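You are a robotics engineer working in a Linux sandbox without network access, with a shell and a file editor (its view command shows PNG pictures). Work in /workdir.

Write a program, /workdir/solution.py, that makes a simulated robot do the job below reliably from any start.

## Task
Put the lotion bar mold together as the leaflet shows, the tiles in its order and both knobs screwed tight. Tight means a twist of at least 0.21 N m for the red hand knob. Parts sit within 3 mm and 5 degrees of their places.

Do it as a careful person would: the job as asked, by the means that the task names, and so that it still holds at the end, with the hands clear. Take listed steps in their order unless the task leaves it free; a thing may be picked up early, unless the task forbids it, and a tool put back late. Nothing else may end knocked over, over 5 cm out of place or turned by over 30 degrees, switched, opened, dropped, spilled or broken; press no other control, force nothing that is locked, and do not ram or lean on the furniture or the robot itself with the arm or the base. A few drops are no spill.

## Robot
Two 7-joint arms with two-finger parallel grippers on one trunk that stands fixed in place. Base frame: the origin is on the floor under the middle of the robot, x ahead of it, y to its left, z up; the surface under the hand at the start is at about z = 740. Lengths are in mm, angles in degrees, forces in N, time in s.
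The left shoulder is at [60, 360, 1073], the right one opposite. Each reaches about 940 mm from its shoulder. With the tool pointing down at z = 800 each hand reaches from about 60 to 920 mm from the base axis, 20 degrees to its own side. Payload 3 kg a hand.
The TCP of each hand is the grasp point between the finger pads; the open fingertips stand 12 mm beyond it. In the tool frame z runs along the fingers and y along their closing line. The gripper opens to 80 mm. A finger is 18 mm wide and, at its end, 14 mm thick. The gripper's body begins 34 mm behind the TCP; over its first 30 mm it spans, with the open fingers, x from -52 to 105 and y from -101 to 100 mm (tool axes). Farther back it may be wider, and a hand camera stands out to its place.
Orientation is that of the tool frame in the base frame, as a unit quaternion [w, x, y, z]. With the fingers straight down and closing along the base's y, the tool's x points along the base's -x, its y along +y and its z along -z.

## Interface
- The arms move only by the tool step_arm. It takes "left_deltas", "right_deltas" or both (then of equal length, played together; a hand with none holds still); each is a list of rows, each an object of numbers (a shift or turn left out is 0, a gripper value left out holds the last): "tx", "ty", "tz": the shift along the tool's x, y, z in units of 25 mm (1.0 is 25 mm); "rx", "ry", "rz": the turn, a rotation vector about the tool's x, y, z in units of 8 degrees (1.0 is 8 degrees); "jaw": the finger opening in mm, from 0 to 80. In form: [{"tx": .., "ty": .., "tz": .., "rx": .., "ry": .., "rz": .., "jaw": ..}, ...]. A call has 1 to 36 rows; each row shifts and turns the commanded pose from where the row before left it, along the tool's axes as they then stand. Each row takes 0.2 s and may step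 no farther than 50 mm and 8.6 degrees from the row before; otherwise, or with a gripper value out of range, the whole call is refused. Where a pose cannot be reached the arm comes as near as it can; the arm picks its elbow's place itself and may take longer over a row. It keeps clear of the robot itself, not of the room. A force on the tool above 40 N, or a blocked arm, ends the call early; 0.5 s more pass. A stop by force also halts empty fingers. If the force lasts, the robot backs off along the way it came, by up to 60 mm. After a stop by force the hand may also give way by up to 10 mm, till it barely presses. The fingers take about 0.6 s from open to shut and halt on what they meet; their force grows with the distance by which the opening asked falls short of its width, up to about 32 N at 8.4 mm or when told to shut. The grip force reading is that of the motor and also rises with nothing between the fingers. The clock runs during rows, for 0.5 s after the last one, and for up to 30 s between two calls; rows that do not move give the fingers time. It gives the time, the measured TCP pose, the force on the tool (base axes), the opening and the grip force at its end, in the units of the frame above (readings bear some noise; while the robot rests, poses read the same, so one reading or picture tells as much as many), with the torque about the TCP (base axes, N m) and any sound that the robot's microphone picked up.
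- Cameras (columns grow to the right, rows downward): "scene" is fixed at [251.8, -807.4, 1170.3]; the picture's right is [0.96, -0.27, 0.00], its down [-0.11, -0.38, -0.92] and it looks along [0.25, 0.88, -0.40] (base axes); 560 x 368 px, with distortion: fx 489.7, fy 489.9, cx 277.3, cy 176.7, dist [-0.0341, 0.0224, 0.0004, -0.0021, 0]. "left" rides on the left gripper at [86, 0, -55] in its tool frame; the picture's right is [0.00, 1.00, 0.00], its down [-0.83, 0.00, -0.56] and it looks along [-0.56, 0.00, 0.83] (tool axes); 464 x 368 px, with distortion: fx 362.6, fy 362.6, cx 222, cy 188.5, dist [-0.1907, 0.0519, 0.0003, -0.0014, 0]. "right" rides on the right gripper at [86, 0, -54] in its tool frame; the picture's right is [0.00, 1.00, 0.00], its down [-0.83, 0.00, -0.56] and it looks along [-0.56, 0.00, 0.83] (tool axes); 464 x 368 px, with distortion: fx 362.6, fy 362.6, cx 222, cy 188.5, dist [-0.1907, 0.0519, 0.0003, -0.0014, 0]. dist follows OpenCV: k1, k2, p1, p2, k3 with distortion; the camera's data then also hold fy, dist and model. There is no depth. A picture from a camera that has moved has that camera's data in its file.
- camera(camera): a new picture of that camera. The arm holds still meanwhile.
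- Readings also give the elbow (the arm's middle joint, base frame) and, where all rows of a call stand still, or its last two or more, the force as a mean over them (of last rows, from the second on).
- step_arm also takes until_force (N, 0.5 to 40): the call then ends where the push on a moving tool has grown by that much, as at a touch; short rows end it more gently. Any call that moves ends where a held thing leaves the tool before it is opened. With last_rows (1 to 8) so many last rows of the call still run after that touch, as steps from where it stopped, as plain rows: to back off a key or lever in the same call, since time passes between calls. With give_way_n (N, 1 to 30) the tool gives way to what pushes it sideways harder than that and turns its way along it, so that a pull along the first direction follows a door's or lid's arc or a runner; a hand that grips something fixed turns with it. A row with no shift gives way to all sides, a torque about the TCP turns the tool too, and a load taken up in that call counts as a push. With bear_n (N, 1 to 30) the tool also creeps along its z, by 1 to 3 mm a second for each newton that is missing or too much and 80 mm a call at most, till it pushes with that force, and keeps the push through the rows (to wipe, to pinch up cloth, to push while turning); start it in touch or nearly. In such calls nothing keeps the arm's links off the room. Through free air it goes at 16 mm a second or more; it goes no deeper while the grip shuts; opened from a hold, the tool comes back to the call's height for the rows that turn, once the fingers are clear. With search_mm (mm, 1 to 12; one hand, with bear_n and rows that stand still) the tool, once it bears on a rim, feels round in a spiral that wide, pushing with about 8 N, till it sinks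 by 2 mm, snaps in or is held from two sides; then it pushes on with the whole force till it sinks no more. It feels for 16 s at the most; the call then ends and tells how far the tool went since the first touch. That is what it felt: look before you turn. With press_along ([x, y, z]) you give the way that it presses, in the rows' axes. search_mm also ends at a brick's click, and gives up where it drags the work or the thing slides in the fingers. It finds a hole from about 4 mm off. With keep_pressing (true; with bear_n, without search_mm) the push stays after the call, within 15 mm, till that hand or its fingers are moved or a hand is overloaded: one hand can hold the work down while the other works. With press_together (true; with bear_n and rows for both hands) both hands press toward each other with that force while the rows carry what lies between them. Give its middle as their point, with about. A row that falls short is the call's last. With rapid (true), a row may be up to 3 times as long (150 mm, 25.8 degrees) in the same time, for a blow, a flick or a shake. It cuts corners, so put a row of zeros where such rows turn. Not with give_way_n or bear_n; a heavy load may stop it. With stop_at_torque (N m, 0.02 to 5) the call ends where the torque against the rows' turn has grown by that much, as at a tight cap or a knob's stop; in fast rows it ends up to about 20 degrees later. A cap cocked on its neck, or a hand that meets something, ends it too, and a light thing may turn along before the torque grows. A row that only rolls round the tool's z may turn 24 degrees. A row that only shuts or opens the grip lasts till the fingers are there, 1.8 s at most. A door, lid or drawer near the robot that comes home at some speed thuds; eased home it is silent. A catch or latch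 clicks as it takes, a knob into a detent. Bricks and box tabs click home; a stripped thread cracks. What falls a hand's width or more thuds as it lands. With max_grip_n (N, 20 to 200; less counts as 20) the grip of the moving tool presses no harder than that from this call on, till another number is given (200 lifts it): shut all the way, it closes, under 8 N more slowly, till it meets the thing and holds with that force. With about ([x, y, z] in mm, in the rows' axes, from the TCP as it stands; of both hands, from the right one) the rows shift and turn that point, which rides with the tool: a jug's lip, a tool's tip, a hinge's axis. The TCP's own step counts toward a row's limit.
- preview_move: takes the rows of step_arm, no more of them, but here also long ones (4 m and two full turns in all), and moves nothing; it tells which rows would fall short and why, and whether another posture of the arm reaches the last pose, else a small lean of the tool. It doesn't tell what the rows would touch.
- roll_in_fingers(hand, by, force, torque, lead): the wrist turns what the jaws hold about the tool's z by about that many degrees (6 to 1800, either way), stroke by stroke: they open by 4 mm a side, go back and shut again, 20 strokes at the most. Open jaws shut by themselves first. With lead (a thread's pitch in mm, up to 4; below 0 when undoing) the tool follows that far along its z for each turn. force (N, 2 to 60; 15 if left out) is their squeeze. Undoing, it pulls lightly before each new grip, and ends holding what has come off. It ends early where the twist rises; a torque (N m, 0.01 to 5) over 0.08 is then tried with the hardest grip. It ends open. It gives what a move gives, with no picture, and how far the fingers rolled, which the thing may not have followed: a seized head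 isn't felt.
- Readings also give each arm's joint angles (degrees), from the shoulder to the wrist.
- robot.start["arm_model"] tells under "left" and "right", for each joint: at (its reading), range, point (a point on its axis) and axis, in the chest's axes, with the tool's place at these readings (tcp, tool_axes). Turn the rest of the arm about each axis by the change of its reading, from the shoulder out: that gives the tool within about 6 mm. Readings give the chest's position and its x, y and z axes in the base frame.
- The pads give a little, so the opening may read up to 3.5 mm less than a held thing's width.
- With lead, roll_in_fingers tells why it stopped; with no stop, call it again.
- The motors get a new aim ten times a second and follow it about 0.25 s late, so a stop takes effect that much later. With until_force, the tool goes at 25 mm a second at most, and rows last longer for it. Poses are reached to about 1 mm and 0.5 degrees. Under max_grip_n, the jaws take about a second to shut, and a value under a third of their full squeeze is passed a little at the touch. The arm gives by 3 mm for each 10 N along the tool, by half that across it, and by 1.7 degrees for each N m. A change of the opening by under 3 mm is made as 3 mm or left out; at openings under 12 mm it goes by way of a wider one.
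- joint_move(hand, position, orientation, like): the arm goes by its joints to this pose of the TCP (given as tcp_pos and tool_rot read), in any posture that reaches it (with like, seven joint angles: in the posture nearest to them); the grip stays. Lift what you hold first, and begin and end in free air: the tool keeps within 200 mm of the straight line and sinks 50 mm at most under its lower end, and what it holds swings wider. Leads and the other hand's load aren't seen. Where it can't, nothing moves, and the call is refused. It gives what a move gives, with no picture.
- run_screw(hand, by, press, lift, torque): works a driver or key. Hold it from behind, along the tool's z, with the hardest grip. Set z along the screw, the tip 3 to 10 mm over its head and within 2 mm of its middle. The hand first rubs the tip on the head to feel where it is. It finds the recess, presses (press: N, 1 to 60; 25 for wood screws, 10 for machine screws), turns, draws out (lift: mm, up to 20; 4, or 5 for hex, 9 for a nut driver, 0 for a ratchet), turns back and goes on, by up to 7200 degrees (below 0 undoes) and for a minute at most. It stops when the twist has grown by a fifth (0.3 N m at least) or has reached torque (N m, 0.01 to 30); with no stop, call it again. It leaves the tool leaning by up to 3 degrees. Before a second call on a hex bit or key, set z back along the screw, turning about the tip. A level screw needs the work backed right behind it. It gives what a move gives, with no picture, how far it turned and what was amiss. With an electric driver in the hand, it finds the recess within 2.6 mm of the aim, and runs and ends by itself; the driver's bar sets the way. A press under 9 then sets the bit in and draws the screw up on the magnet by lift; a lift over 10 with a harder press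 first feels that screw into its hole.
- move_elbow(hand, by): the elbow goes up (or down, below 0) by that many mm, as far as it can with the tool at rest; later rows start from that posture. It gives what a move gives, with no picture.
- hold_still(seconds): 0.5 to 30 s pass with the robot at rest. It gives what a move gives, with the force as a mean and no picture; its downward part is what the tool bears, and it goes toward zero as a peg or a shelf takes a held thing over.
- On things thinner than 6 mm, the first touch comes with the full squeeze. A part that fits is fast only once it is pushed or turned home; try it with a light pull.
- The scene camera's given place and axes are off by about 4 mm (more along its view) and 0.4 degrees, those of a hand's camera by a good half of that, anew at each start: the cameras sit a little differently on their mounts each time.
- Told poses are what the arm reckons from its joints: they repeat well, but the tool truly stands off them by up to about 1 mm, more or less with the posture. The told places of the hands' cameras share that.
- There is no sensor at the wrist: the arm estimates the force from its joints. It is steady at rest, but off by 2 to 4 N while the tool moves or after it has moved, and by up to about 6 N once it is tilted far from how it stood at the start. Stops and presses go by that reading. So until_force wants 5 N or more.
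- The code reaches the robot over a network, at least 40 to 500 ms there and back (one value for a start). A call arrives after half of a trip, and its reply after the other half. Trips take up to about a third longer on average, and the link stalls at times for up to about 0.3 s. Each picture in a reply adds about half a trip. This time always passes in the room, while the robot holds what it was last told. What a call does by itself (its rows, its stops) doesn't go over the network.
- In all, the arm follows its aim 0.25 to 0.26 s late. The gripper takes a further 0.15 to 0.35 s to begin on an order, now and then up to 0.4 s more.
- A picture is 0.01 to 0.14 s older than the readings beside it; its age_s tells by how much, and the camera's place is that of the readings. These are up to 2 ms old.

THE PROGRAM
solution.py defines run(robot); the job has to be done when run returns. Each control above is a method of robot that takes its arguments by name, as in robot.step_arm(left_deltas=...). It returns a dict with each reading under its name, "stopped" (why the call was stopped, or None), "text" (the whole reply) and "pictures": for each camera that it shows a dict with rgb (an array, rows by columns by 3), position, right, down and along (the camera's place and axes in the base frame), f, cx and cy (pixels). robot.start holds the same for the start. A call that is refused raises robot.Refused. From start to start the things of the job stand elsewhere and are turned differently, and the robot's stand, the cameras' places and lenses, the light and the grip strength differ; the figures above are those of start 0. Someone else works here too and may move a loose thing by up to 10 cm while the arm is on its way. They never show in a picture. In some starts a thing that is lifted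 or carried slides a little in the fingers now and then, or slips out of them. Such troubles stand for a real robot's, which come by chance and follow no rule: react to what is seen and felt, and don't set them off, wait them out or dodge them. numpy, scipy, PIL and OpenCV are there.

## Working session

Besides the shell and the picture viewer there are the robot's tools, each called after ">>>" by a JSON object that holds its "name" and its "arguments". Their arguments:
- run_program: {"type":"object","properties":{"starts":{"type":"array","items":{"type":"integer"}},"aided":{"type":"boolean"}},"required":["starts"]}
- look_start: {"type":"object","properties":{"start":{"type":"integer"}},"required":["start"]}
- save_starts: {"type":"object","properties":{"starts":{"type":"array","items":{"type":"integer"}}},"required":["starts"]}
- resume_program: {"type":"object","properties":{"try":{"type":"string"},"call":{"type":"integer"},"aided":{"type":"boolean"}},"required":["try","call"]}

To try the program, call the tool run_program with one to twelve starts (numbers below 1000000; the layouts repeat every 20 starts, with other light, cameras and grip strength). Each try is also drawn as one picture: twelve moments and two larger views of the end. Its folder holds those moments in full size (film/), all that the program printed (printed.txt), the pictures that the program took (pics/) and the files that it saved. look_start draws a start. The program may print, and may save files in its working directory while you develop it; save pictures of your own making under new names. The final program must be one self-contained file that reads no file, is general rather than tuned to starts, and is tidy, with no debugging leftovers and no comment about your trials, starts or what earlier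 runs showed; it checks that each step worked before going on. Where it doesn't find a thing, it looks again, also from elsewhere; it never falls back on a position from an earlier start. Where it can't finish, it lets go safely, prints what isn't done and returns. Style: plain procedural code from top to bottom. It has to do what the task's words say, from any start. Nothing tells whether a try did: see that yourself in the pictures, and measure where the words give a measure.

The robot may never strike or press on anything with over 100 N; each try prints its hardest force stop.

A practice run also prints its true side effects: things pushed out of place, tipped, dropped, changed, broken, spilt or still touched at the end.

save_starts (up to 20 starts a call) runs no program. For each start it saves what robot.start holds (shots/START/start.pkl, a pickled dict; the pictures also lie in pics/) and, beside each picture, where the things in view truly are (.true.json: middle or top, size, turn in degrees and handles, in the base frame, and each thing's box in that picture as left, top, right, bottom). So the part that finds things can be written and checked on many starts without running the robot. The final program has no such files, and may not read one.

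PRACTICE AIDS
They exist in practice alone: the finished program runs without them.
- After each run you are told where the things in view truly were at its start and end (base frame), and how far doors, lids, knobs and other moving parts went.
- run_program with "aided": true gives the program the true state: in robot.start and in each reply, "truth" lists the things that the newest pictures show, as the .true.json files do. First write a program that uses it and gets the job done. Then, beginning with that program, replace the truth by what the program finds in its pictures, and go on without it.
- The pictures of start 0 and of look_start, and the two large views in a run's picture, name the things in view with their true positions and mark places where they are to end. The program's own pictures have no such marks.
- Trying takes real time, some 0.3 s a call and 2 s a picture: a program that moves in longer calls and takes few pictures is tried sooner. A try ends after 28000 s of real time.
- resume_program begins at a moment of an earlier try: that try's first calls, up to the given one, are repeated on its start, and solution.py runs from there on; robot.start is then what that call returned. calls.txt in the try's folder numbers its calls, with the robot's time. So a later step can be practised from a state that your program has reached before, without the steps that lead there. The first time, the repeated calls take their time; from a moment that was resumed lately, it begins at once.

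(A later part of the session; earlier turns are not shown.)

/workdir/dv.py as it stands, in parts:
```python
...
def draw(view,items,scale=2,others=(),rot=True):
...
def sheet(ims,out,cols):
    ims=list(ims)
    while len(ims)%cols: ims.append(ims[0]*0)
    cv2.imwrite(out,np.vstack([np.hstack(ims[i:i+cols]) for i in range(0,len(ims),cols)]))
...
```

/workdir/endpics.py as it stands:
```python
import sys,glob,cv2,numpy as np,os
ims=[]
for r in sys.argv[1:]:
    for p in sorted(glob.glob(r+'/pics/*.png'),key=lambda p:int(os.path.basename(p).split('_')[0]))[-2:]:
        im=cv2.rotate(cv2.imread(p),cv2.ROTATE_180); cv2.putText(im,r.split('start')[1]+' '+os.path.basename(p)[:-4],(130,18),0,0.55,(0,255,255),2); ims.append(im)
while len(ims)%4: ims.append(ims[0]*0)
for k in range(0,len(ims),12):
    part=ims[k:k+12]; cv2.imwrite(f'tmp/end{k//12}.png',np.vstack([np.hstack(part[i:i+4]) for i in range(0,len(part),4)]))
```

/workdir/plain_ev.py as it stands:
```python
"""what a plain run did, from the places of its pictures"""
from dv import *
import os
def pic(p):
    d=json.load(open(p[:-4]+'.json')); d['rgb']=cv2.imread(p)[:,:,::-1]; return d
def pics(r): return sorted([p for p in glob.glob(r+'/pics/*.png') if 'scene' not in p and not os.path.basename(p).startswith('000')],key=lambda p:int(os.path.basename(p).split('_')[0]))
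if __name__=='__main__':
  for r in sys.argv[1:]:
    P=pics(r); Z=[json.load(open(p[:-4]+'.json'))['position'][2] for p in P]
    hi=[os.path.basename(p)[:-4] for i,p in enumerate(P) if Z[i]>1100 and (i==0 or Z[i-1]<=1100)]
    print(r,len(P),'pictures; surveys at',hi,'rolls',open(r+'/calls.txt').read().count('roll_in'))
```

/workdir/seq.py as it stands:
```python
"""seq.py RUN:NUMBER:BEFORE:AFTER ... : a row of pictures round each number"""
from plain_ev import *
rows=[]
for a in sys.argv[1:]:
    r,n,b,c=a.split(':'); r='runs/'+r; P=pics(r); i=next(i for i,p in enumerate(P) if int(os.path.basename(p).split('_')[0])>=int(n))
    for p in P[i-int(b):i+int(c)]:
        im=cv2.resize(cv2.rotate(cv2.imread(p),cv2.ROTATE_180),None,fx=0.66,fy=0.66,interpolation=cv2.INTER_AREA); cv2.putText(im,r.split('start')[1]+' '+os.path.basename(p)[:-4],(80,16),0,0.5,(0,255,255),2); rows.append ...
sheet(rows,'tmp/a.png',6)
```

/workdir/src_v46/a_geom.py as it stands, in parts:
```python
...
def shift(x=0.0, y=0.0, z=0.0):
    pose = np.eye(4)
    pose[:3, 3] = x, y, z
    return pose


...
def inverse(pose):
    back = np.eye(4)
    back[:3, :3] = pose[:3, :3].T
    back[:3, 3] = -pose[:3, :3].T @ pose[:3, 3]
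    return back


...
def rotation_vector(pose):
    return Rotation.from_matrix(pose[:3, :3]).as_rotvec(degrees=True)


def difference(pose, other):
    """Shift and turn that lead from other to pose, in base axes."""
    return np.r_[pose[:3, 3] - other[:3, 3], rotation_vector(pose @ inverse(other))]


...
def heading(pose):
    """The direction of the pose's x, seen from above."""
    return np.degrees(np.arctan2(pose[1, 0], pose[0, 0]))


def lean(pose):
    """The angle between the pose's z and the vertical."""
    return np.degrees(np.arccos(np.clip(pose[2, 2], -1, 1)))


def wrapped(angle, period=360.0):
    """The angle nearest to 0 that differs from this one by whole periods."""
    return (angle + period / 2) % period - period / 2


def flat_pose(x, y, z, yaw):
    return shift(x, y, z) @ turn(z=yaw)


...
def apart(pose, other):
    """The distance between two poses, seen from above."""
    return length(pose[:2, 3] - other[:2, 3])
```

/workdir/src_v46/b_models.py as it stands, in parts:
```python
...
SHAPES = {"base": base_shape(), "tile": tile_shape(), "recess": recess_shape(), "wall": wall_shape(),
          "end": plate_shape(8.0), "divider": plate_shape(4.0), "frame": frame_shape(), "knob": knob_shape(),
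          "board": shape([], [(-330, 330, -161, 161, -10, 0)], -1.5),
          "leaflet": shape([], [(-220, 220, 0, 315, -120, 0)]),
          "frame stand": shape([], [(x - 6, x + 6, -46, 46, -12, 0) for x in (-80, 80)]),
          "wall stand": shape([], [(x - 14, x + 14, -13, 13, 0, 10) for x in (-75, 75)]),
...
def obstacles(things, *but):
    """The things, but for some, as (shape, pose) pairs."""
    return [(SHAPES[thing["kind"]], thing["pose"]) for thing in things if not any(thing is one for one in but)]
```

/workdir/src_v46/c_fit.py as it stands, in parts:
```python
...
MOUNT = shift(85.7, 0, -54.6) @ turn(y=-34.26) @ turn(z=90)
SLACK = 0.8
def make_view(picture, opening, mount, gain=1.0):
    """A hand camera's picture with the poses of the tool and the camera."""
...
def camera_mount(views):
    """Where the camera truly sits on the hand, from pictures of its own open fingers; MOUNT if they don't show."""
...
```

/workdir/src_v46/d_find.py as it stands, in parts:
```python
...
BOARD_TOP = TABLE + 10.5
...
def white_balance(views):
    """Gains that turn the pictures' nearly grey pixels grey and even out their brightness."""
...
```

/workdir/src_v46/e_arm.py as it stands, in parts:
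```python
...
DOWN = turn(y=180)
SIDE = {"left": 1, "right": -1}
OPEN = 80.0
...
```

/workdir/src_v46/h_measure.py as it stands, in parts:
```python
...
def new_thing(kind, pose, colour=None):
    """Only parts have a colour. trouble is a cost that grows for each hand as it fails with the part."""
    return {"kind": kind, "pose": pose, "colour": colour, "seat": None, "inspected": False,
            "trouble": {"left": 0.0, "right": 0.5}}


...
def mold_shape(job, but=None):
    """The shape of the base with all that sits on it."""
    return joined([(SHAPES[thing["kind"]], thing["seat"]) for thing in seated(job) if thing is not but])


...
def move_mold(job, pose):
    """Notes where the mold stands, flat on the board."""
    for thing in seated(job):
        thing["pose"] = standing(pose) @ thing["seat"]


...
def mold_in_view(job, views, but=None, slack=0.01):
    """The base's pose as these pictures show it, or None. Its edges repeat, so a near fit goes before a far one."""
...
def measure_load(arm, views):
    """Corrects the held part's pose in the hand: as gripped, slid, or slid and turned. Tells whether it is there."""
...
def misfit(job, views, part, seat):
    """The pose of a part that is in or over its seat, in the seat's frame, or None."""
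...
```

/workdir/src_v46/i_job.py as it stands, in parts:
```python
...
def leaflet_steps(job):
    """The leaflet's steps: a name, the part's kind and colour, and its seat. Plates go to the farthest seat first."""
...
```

View /workdir/tmp/b.png

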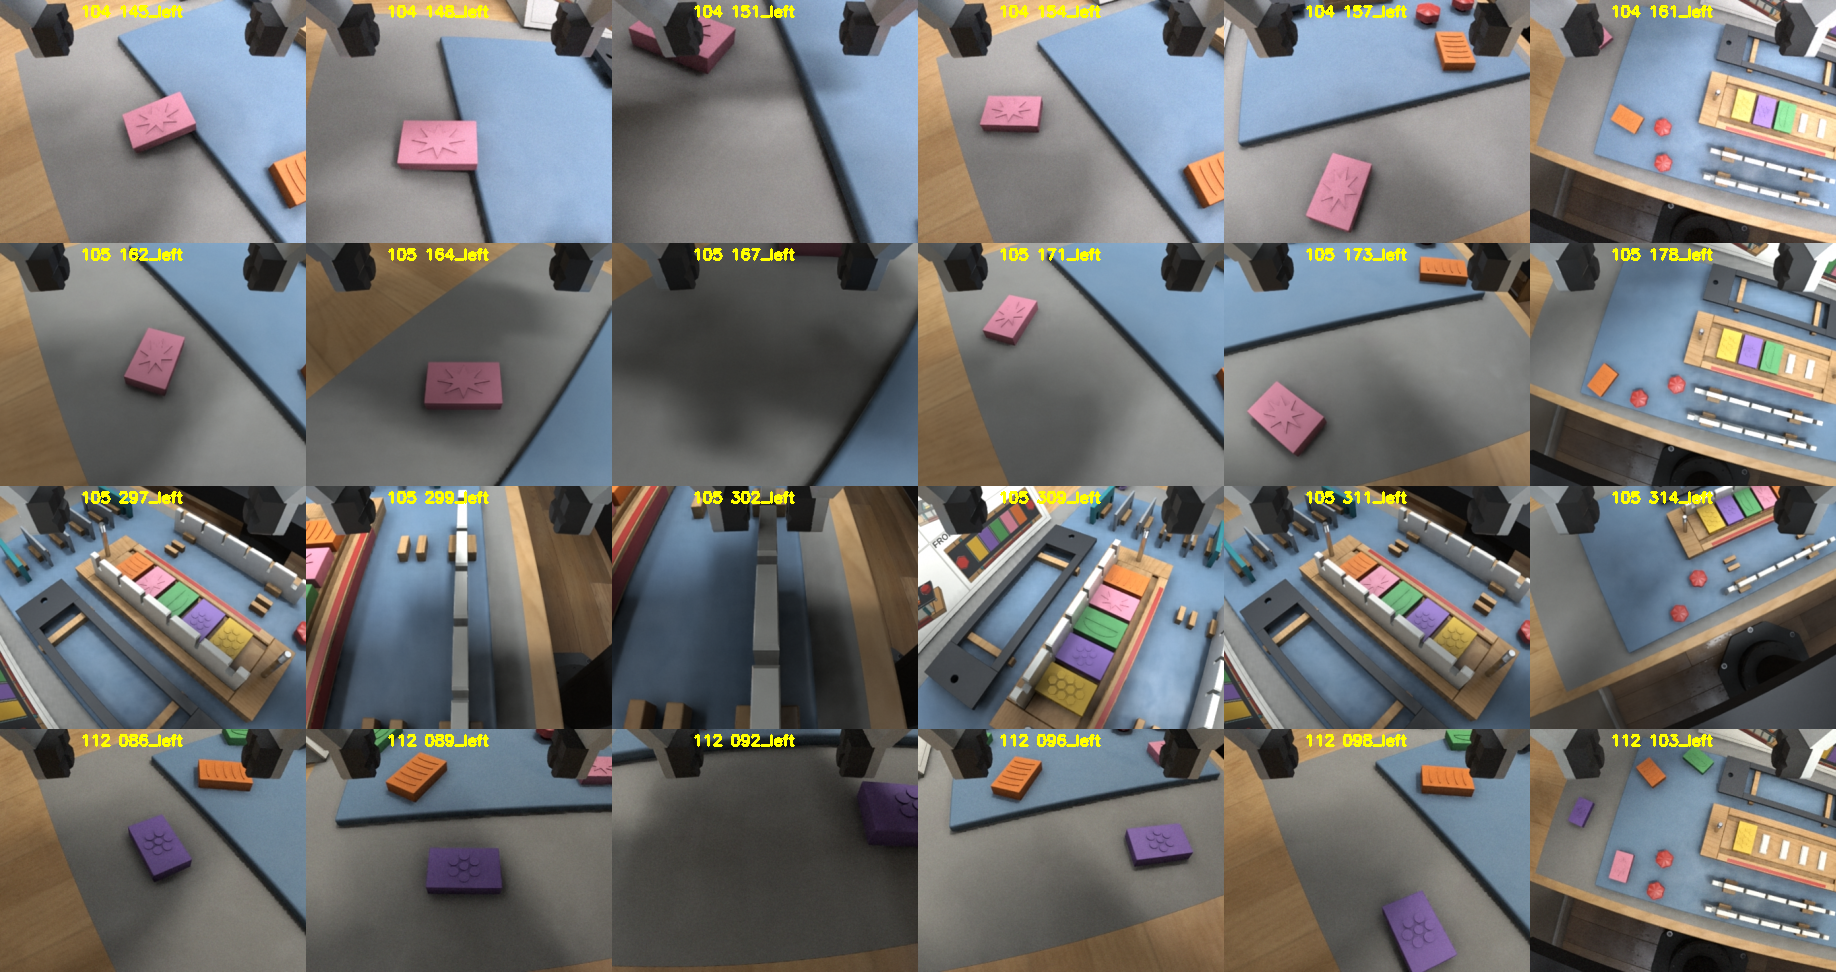

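View /workdir/tmp/a.png

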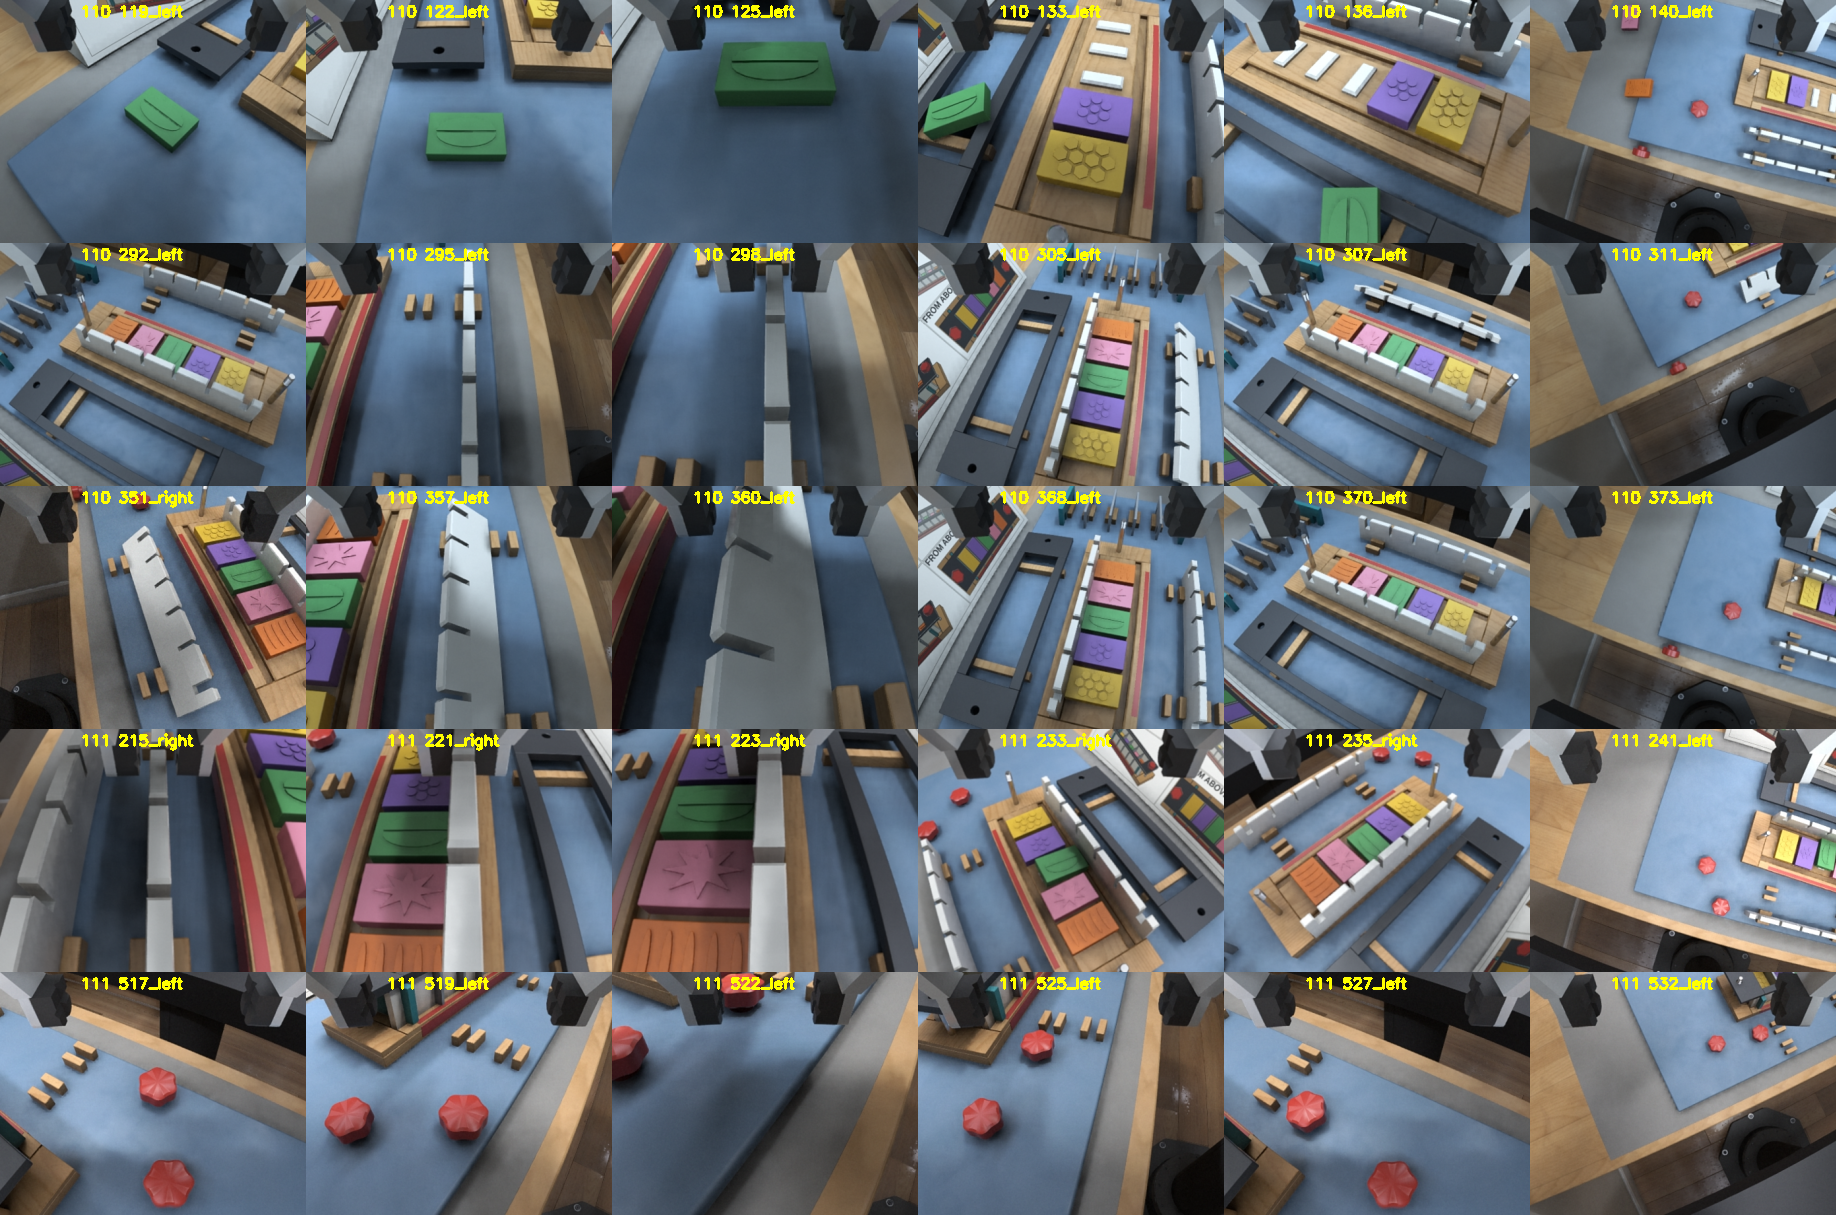

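```bash
cd /workdir
cat > t_plain.py <<'E'
from plain_ev import *
def views_of(r):
    P=pics(r); cal={}
    for hand in SIDE:
        own=[make_view(pic(p),OPEN,MOUNT) for p in [p for p in P if hand in p][:5]]
        cal[hand]=camera_mount(own),white_balance(own)
    return lambda p,opening=OPEN: make_view(pic(p),opening,*cal['left' if 'left' in p else 'right'])
def full_job(base,n=99):
    job={'things':[],'order':['yellow','purple','green','pink','orange']}
    job['base']=dict(new_thing('base',base),seat=np.eye(4)); job['things'].append(job['base'])
    for name,kind,colour,seat in leaflet_steps(job)[:n]: job['things'].append(dict(new_thing(kind,base@seat,colour),seat=seat))
    return job
if __name__=='__main__':
    END={104:(509,34,-91),105:(505,60,-90),106:(597,-42,86),107:(654,139,-91),108:(505,89,-91),109:(506,10,-89),110:(561,-16,-88),111:(505,-47,-94),112:(501,24,-90),113:(501,-10,-94),114:(570,110,-92),115:(556,-13,-93)}
    for s,(x,y,h) in END.items():
        r=f'runs/046_start{s}'; V=views_of(r); P=pics(r); job=full_job(flat_pose(x,y,BOARD_TOP,h)); out=[]
        for p in P[-6:-2]:
            v=V(p,48); k=min(job['things'][-2:],key=lambda k:apart(k['pose'],v['tool'])); seat=k['seat']
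            off=misfit(job,[v],k,seat)
            out.append('none' if off is None else f'u{seat[0,3]:+.0f} z{off[2,3]:.1f} h{wrapped(heading(off),60):.0f}')
        print(s,out)
    r='runs/046_start111'; V=views_of(r); job=full_job(flat_pose(516,-48,BOARD_TOP,-89),6); w=job['things'][-1]
    vs=[V(f'{r}/pics/{n}_right.png') for n in (233,235)]
    f0=fit
    def fit(*a,**k):
        q=f0(*a,**k); print('  fit',difference(q[0],a[2]),round(q[1],2)); return q
    off=misfit(job,vs,w,w['seat']); print(None if off is None else (off[:3,3],lean(off)))
    sheet([draw(v,[(SHAPES['wall'],w['pose'])],others=obstacles(job['things'],w)) for v in vs],'tmp/a.png',2)
E
python t_plain.py; sed -n 195,215p runs/046_start111/calls.txt | tr '\n' ';'
```

```text
104 ['u+133 z1.5 h16', 'u+133 z1.3 h16', 'u-133 z1.1 h-29', 'u-133 z1.5 h-29']
105 ['u+133 z1.7 h29', 'u+133 z2.0 h27', 'u-133 z1.2 h16', 'u-133 z1.7 h14']
106 ['u+133 z1.0 h8', 'u+133 z0.5 h5', 'u-133 z1.4 h-15', 'u-133 z1.3 h-16']
107 ['u+133 z0.9 h-9', 'u+133 z0.9 h-11', 'u-133 z1.0 h12', 'u-133 z0.8 h12']
108 ['u+133 z1.3 h-7', 'u+133 z1.5 h-8', 'u-133 z1.1 h26', 'u-133 z1.7 h26']
109 ['u+133 z1.9 h14', 'u+133 z1.4 h14', 'u-133 z1.8 h-30', 'u-133 z0.9 h-29']
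110 ['u+133 z1.5 h-25', 'u+133 z1.3 h-18', 'u-133 z0.6 h-14', 'u-133 z0.9 h-16']
111 ['u+133 z1.4 h-16', 'u+133 z1.0 h-18', 'u-133 z0.8 h-14', 'u-133 z1.2 h-15']
112 ['u-133 z2.9 h26', 'u-133 z1.0 h-28', 'u+133 z1.9 h21', 'u+133 z1.3 h20']
113 ['u+133 z1.5 h26', 'u+133 z1.2 h25', 'u-133 z1.0 h-13', 'u-133 z1.2 h-15']
114 ['u+133 z1.8 h-8', 'u+133 z1.3 h-10', 'u-133 z1.0 h-0', 'u-133 z0.9 h-0']
115 ['u+133 z2.1 h8', 'u+133 z1.3 h8', 'u-133 z1.0 h30', 'u-133 z1.6 h-29']
None
195 321.2 s step_arm;196 322.9 s step_arm;197 324.3 s step_arm;198 326.2 s step_arm;199 327.9 s step_arm;200 328.0 s camera;201 330.9 s step_arm;202 331.1 s camera;203 335.8 s joint_move;204 337.1 s step_arm;205 339.1 s joint_move;206 340.4 s step_arm;207 340.5 s camera;208 342.1 s joint_move;209 343.4 s step_arm;210 343.5 s camera;211 345.3 s joint_move;212 346.5 s step_arm;213 346.6 s camera;214 348.2 s joint_move;215 349.5 s step_arm;Traceback (most recent call last):
  File "/workdir/t_plain.py", line 28, in <module>
    sheet([draw(v,[(SHAPES['wall'],w['pose'])],others=obstacles(job['things'],w)) for v in vs],'tmp/a.png',2)
           ~~~~^^^^^^^^^^^^^^^^^^^^^^^^^^^^^^^^^^^^^^^^^^^^^^^^^^^^^^^^^^^^^^^^^^
  File "/workdir/dv.py", line 13, in draw
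    for p,o,ww in zip(pr['pixels'],off,w):
                      ~~^^^^^^^^^^
KeyError: 'pixels'
```

```bash
cd /workdir && sed -i "s/zip(pr\['pixels'\],off,w)/zip(project(view,pr['points']),off,w)/" dv.py && sed -i "s/zip(pr\['pixels'\],off,w)/zip(project(v,pr['points']),off,w)/" ov.py && grep -m3 "roll_in" runs/042_start95/log.txt | cut -c1-330; cat > t_rolls.py <<'E'
import re,glob,sys
W=lambda a,p=60:(a+p/2)%p-p/2
for r in sorted(sum([glob.glob(f'runs/{n}_start*') for n in sys.argv[1:]],[])):
    seq={}; last=None; roll=None
    for l in open(r+'/log.txt'):
        m=re.search(r'SITS red knob <.*?> <\[\s*(\S+).*?> <\[([^\]]*)\] h(\S+) l',l)
        if m:
            cur=(float(m[2].split()[2]),float(m[3]))
            if roll: seq.setdefault(m[1][0]=='-',[]).append(f"{last[0]:.1f}>{cur[0]:.1f}/r{roll[0]:.0f}{roll[1]}/lag{W(roll[0]-(last[1]-cur[1])):.0f}/d{W(last[1]-cur[1]):.0f}"); roll=None; key=m[1][0]=='-'
            last=cur
        m=re.search(r'REPLY roll_in.*fingers rolled\D*?(-?[\d.]+)',l)
        if m: roll=(float(m[1]),'T' if 'twist' in l else '')
        if 'TURN_KNOB' in l and 'True' in l: seq[key][-1]+='*'
    for k,v in seq.items(): print(r[-3:],' '.join(v[1:]))
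E
python t_rolls.py 042
```

```text
[453 878s]   REPLY roll_in_fingers {'hand': 'right', 'by': 870.0, 'lead': 1.25, 'force': 60, 'torque': 0.6}  | fingers rolled: 870.0 / strokes: 6
[466 956s]   REPLY roll_in_fingers {'hand': 'left', 'by': 870.0, 'lead': 1.25, 'force': 60, 'torque': 0.6}  | fingers rolled: 870.0 / strokes: 6
[478 1036s]   REPLY roll_in_fingers {'hand': 'right', 'by': 870.0, 'lead': 1.25, 'force': 60, 'torque': 0.6}  | fingers rolled: 870.0 / strokes: 6
100 5.6>2.2/r870/lag3/d27 2.9>1.1/r450/lag9/d21 1.9>2.0/r183T/lag-3/d6* 1.9>2.1/r1T/lag0/d1*
100 5.4>1.6/r870/lag-1/d-29 2.6>0.6/r330/lag0/d30 1.5>0.6/r210/lag-16/d-14 1.3>1.3/r191T/lag6/d5*
101 4.9>2.7/r870/lag2/d28 2.0>1.4/r210/lag0/d-30 1.3>0.9/r210/lag0/d30 0.9>1.6/r210/lag9/d21 0.9>1.9/r210/lag26/d4*
101 5.0>2.5/r870/lag-2/d-28 2.3>1.8/r270/lag-1/d-29 1.1>1.3/r210/lag-1/d-29 1.2>1.2/r210/lag20/d10 1.1>1.0/r210/lag28/d2*
102 6.1>2.1/r870/lag1/d29 3.3>1.9/r439T/lag-22/d-19 1.9>2.1/r28T/lag26/d2* 2.0>1.5/r16T/lag15/d1*
102 4.9>2.3/r870/lag-1/d-29 2.0>1.5/r210/lag0/d-30 1.3>1.0/r210/lag-0/d-30 0.9>1.0/r30T/lag24/d6*
103 6.3>2.3/r870/lag-2/d-28 3.7>1.8/r446T/lag-22/d-12 2.1>2.2/r210/lag22/d8* 2.1>2.2/r32T/lag-28/d0*
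103 5.1>1.8/r870/lag-2/d-28 2.2>1.5/r270/lag-1/d-29 1.4>1.1/r210/lag-9/d-21 1.0>1.0/r210/lag29/d1*
t92 5.8>2.2/r870/lag-2/d-28 3.0>0.7/r450/lag13/d17 1.8>1.3/r210/lag29/d1* 1.8>1.1/r210/lag30/d0*
t92 5.1>2.1/r870/lag-3/d-27 2.5>1.4/r330/lag0/d30 1.8>1.7/r210/lag-1/d-29 1.4>1.5/r210/lag28/d2*
t93 6.4>2.3/r870/lag-0/d-30 3.8>1.1/r690/lag4/d26 2.3>1.6/r270/lag23/d7* 2.2>2.1/r210/lag30/d0* 2.1>2.2/r210/lag-30/d-0*
t93 5.4>2.0/r870/lag-3/d-27 2.1>1.5/r210/lag-0/d-30 1.6>1.1/r210/lag5/d25 1.2>1.1/r210/lag17/d13 1.0>1.0/r210/lag29/d1*
t94 6.1>2.4/r870/lag1/d29 3.3>1.7/r570/lag-18/d-12 2.2>2.0/r41T/lag-19/d0* 2.1>2.0/r210/lag29/d1*
t94 4.9>2.1/r870/lag-2/d-28 2.4>1.5/r330/lag-0/d-30 1.2>1.2/r210/lag7/d23 1.3>0.9/r210/lag-30/d-0*
t95 6.6>2.4/r870/lag-3/d-27 3.7>2.0/r449T/lag-11/d-20 2.2>2.1/r35T/lag-26/d1* 2.1>1.9/r1T/lag1/d0*
t95 5.3>2.0/r870/lag0/d30 2.5>1.0/r330/lag0/d-30 1.5>0.8/r152T/lag6/d26 1.3>1.2/r1T/lag-1/d2*
t96 6.1>1.9/r870/lag0/d30 3.6>1.8/r457T/lag-6/d-17 2.1>2.1/r1T/lag-3/d4* 1.9>1.8/r1T/lag1/d0*
t96 5.0>1.6/r870/lag-1/d-29 2.1>1.6/r210/lag-1/d-29 1.5>1.1/r210/lag0/d30 1.0>1.0/r21T/lag14/d7*
t97 5.5>2.3/r870/lag1/d29 2.7>1.8/r390/lag1/d29 1.5>1.7/r210/lag-20/d-10 1.7>1.9/r210/lag29/d1* 1.5>1.8/r210/lag29/d1*
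t97 5.0>3.0/r870/lag-1/d-29 2.2>1.8/r210/lag-0/d-30 1.7>1.1/r210/lag14/d16 1.3>1.1/r210/lag9/d21 1.1>1.0/r210/lag28/d2*
t98 5.9>2.1/r870/lag-4/d-26 3.3>1.7/r570/lag-1/d-29 1.8>1.7/r210/lag29/d1* 1.8>1.7/r210/lag29/d1*
t98 5.2>2.0/r870/lag-0/d-30 2.4>1.4/r270/lag0/d30 1.5>1.1/r210/lag-9/d-21 1.0>1.0/r210/lag28/d2*
t99 5.5>2.5/r870/lag1/d29 2.5>1.5/r330/lag0/d30 1.4>1.6/r210/lag-14/d-16 1.3>1.5/r22T/lag22/d0*
t99 5.7>2.0/r870/lag-2/d-28 2.8>1.4/r390/lag0/d30 1.2>1.4/r71T/lag-27/d-22 1.4>1.2/r197T/lag13/d4*
```

```bash
cd /workdir; cat > t_111.py <<'E'
from t_plain import *
import dv
r='runs/046_start111'; V=views_of(r); job=full_job(flat_pose(516,-48,BOARD_TOP,-89),6); w=job['things'][-1]
vs=[V(f'{r}/pics/{n}_right.png') for n in (233,235)]
f0=dv.fit
def f(*a,**k):
    q=f0(*a,**k); print('  fit',len(a[1]['points']),difference(q[0],a[2]),round(q[1],2)); return q
dv.fit=f
off=misfit(job,vs,w,w['seat']); print(None if off is None else (off[:3,3],lean(off)))
sheet([draw(v,[(SHAPES['wall'],w['pose']),(mold_shape(job,w),job['base']['pose'])]) for v in vs],'tmp/a.png',2)
E
python t_111.py
```

```text
  fit 5110 [-0.15 -0.72  0.07  0.    0.01 -0.19] 0.44
  fit 5110 [-1.24 -0.97  0.2   0.01  0.01 -0.59] 0.48
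  fit 5110 [-3.48 -1.53  0.74 -0.11  0.01 -2.16] 0.8
  fit 764 [ 0.37 -0.43  0.02 -0.08  0.4  -0.17] 0.22
  fit 764 [ 0.99 -2.17 -4.69  1.54  0.85  0.22] 0.31
None
```

View /workdir/tmp/a.png

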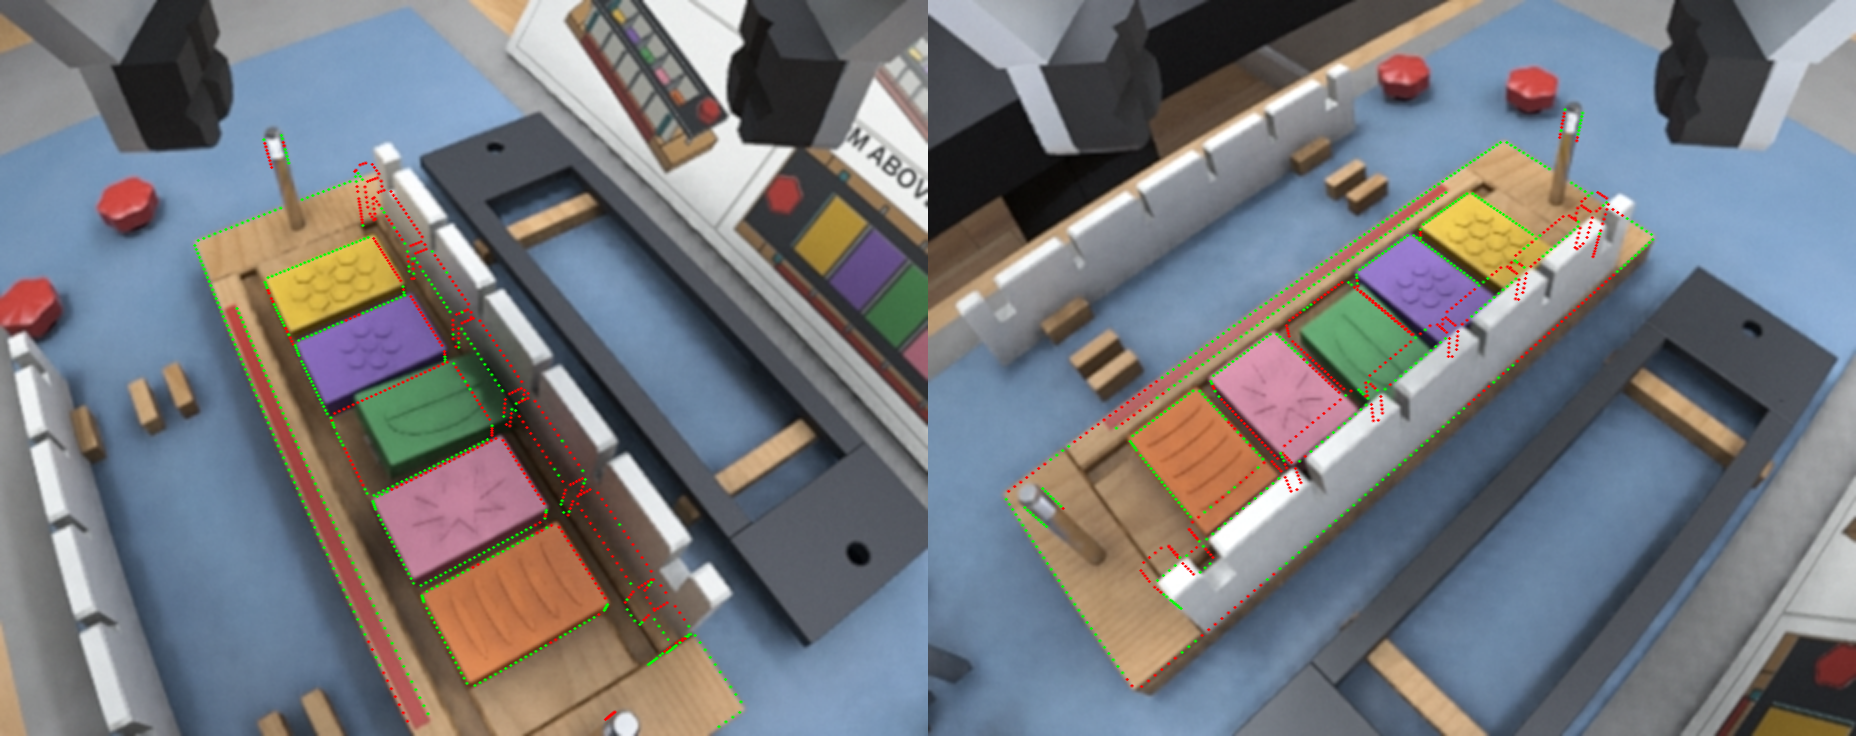

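```bash
cd /workdir; sed -n 160,202p runs/046_start111/calls.txt | tr '\n' ';'; echo; ls runs/046_start111/pics | grep png | sed -n 38,85p | tr '\n' ' '; python - <<'E'
from plain_ev import *
for p in pics('runs/046_start111'):
    n=int(os.path.basename(p).split('_')[0])
    if 205<n<240 or 270<n<320:
        t=make_view(pic(p),80,MOUNT)['tool']; print(n,t[:3,3],round(heading(t),1),round(180-lean(t),1))
E
python seq.py 046_start111:221:2:4 046_start111:280:0:12
```

```text
160 252.7 s step_arm;161 256.6 s step_arm;162 256.8 s camera;163 258.7 s step_arm;164 258.8 s camera;165 260.9 s step_arm;166 262.4 s step_arm;167 264.7 s step_arm;168 271.8 s step_arm;169 273.5 s step_arm;170 274.9 s step_arm;171 276.7 s step_arm;172 278.2 s step_arm;173 278.3 s camera;174 281.3 s step_arm;175 281.4 s camera;176 283.5 s step_arm;177 286.8 s joint_move;178 288.1 s step_arm;179 290.3 s joint_move;180 292.0 s step_arm;181 292.1 s camera;182 294.0 s step_arm;183 295.8 s step_arm;184 296.0 s camera;185 298.0 s step_arm;186 299.7 s step_arm;187 301.3 s step_arm;188 304.0 s step_arm;189 304.2 s camera;190 306.1 s step_arm;191 306.2 s camera;192 308.2 s step_arm;193 309.0 s step_arm;194 311.2 s step_arm;195 321.2 s step_arm;196 322.9 s step_arm;197 324.3 s step_arm;198 326.2 s step_arm;199 327.9 s step_arm;200 328.0 s camera;201 330.9 s step_arm;202 331.1 s camera;
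134_left.png 142_left.png 144_left.png 147_left.png 149_left.png 151_left.png 155_left.png 160_left.png 163_left.png 173_left.png 175_left.png 178_left.png 180_left.png 182_left.png 185_left.png 191_left.png 193_left.png 203_left.png 206_left.png 212_right.png 215_right.png 221_right.png 223_right.png 233_right.png 235_right.png 241_left.png 244_left.png 247_left.png 250_left.png 253_left.png 259_right.png 262_right.png 265_right.png 268_right.png 271_right.png 275_right.png 277_right.png 280_right.png 282_right.png 284_right.png 286_right.png 292_left.png 295_left.png 300_left.png 302_left.png 310_left.png 312_left.png 320_left.png 206 [ 538.76 -122.93  892.81] 15.1 0.3
212 [425.73 -51.42 855.57] -89.8 0.0
215 [425.04 -50.72 807.47] -89.8 0.0
221 [542.45 -48.85 840.37] -91.1 0.2
223 [542.45 -48.75 817.27] -91.1 0.2
233 [ 513.1  -103.31  968.26] -120.1 0.2
235 [587.29 -93.7  967.89] -45.3 0.2
271 [ 592.58 -287.42 1059.42] -163.1 5.0
275 [ 496.79 -108.84  930.88] -105.0 0.1
277 [563.95 -80.66 930.8 ] -30.3 0.1
280 [604.3  -94.07 954.36] -44.8 0.4
282 [ 530.67 -102.77  954.74] -120.0 0.3
284 [ 528.27 -103.71  953.44] -119.9 0.3
286 [601.56 -94.67 953.68] -45.3 0.3
292 [558.31 -53.08 875.65] 89.4 0.4
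295 [557.45 -49.17 827.71] 89.9 0.3
300 [544.91 -50.7  840.18] 88.9 0.1
302 [544.67 -50.9  816.48] 88.9 0.1
310 [543.37 -49.15 838.5 ] 88.3 0.5
312 [543.4  -49.24 814.77] 88.8 0.4
```

View /workdir/tmp/a.png

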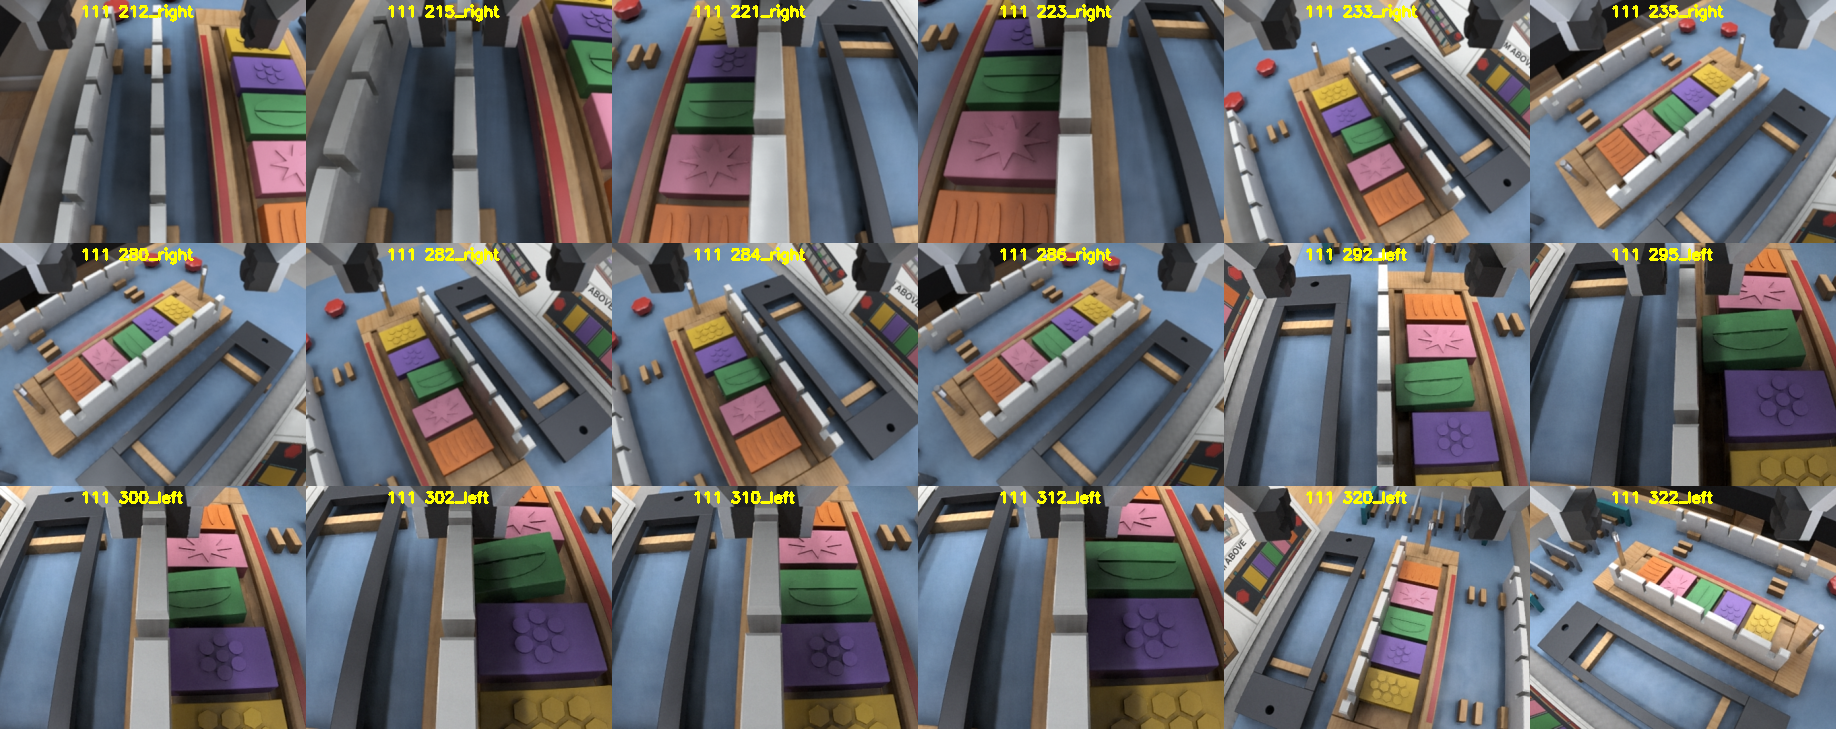

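```bash
cd /workdir && cat > t_111b.py <<'E'
from t_plain import *
r='runs/046_start111'; V=views_of(r)
def P(n): return glob.glob(f'{r}/pics/{n}_*.png')[0]
base=flat_pose(512.5,-49.5,BOARD_TOP,-91.1)
for ns in ((203,206),(212,),(233,235),(275,277)):
    job=full_job(base,5); vs=[V(P(n)) for n in ns]
    p=mold_in_view(job,vs,slack=SLACK); print(ns,p[:3,3],round(heading(p),2))
ims=[]
for ns in ((221,223),(310,312)):
    job=full_job(base,5); vs=[V(P(n),7) for n in ns]
    w=new_thing('wall',None,'pale'); job['things'].append(w)
    arm={'load':w,'mount':inverse(vs[0]['tool'])@vs[0]['camera'],'held':inverse(shift(z=34.5)@DOWN)}
    ok=measure_load(arm,vs); ok=measure_load(arm,vs); print(ok,arm['held'][:3,3],rotation_vector(arm['held']@inverse(DOWN)))
    for sub in (vs[:1],vs[1:],vs):
        move_mold(job,base); p=mold_in_view(job,sub,slack=SLACK)
        off=inverse(p@shift(0,32,14))@w['pose']; print(ns,len(sub),p[:3,3],round(heading(p),2),'wall off',off[:3,3],round(wrapped(heading(off),180),2))
    ims+=[draw(v,[(SHAPES['wall'],v['tool']@arm['held']),(mold_shape(job),p)],scale=2) for v in vs[1:]]
sheet(ims,'tmp/a.png',2)
E
python t_111b.py
```

```text
(203, 206) [511.34 -48.65 750.39] -91.17
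(212,) [512.39 -49.44 751.32] -91.22
(233, 235) [512.52 -49.56 751.22] -91.26
(275, 277) [512.28 -49.61 751.34] -91.29
True [ 0.22 -0.1  34.6 ] [-0.01 -0.03 -0.02]
(221, 223) 1 [512.49 -49.33 751.01] -91.29 wall off [-1.14 -1.85 17.64] 0.19
(221, 223) 1 [512.44 -49.45 750.88] -91.32 wall off [-1.28 -1.8  17.78] 0.22
(221, 223) 2 [512.44 -49.45 750.9 ] -91.31 wall off [-1.27 -1.79 17.75] 0.21
True [ 1.4   0.04 34.19] [ 0.01  1.49 -0.  ]
(310, 312) 1 [510.77 -49.02 750.39] -91.19 wall off [-1.62  0.8  16.17] -0.0
(310, 312) 1 [510.53 -49.05 750.24] -91.2 wall off [-1.66  1.03 16.32] 0.01
(310, 312) 2 [510.73 -49.01 750.4 ] -91.16 wall off [-1.6   0.84 16.16] -0.03
```

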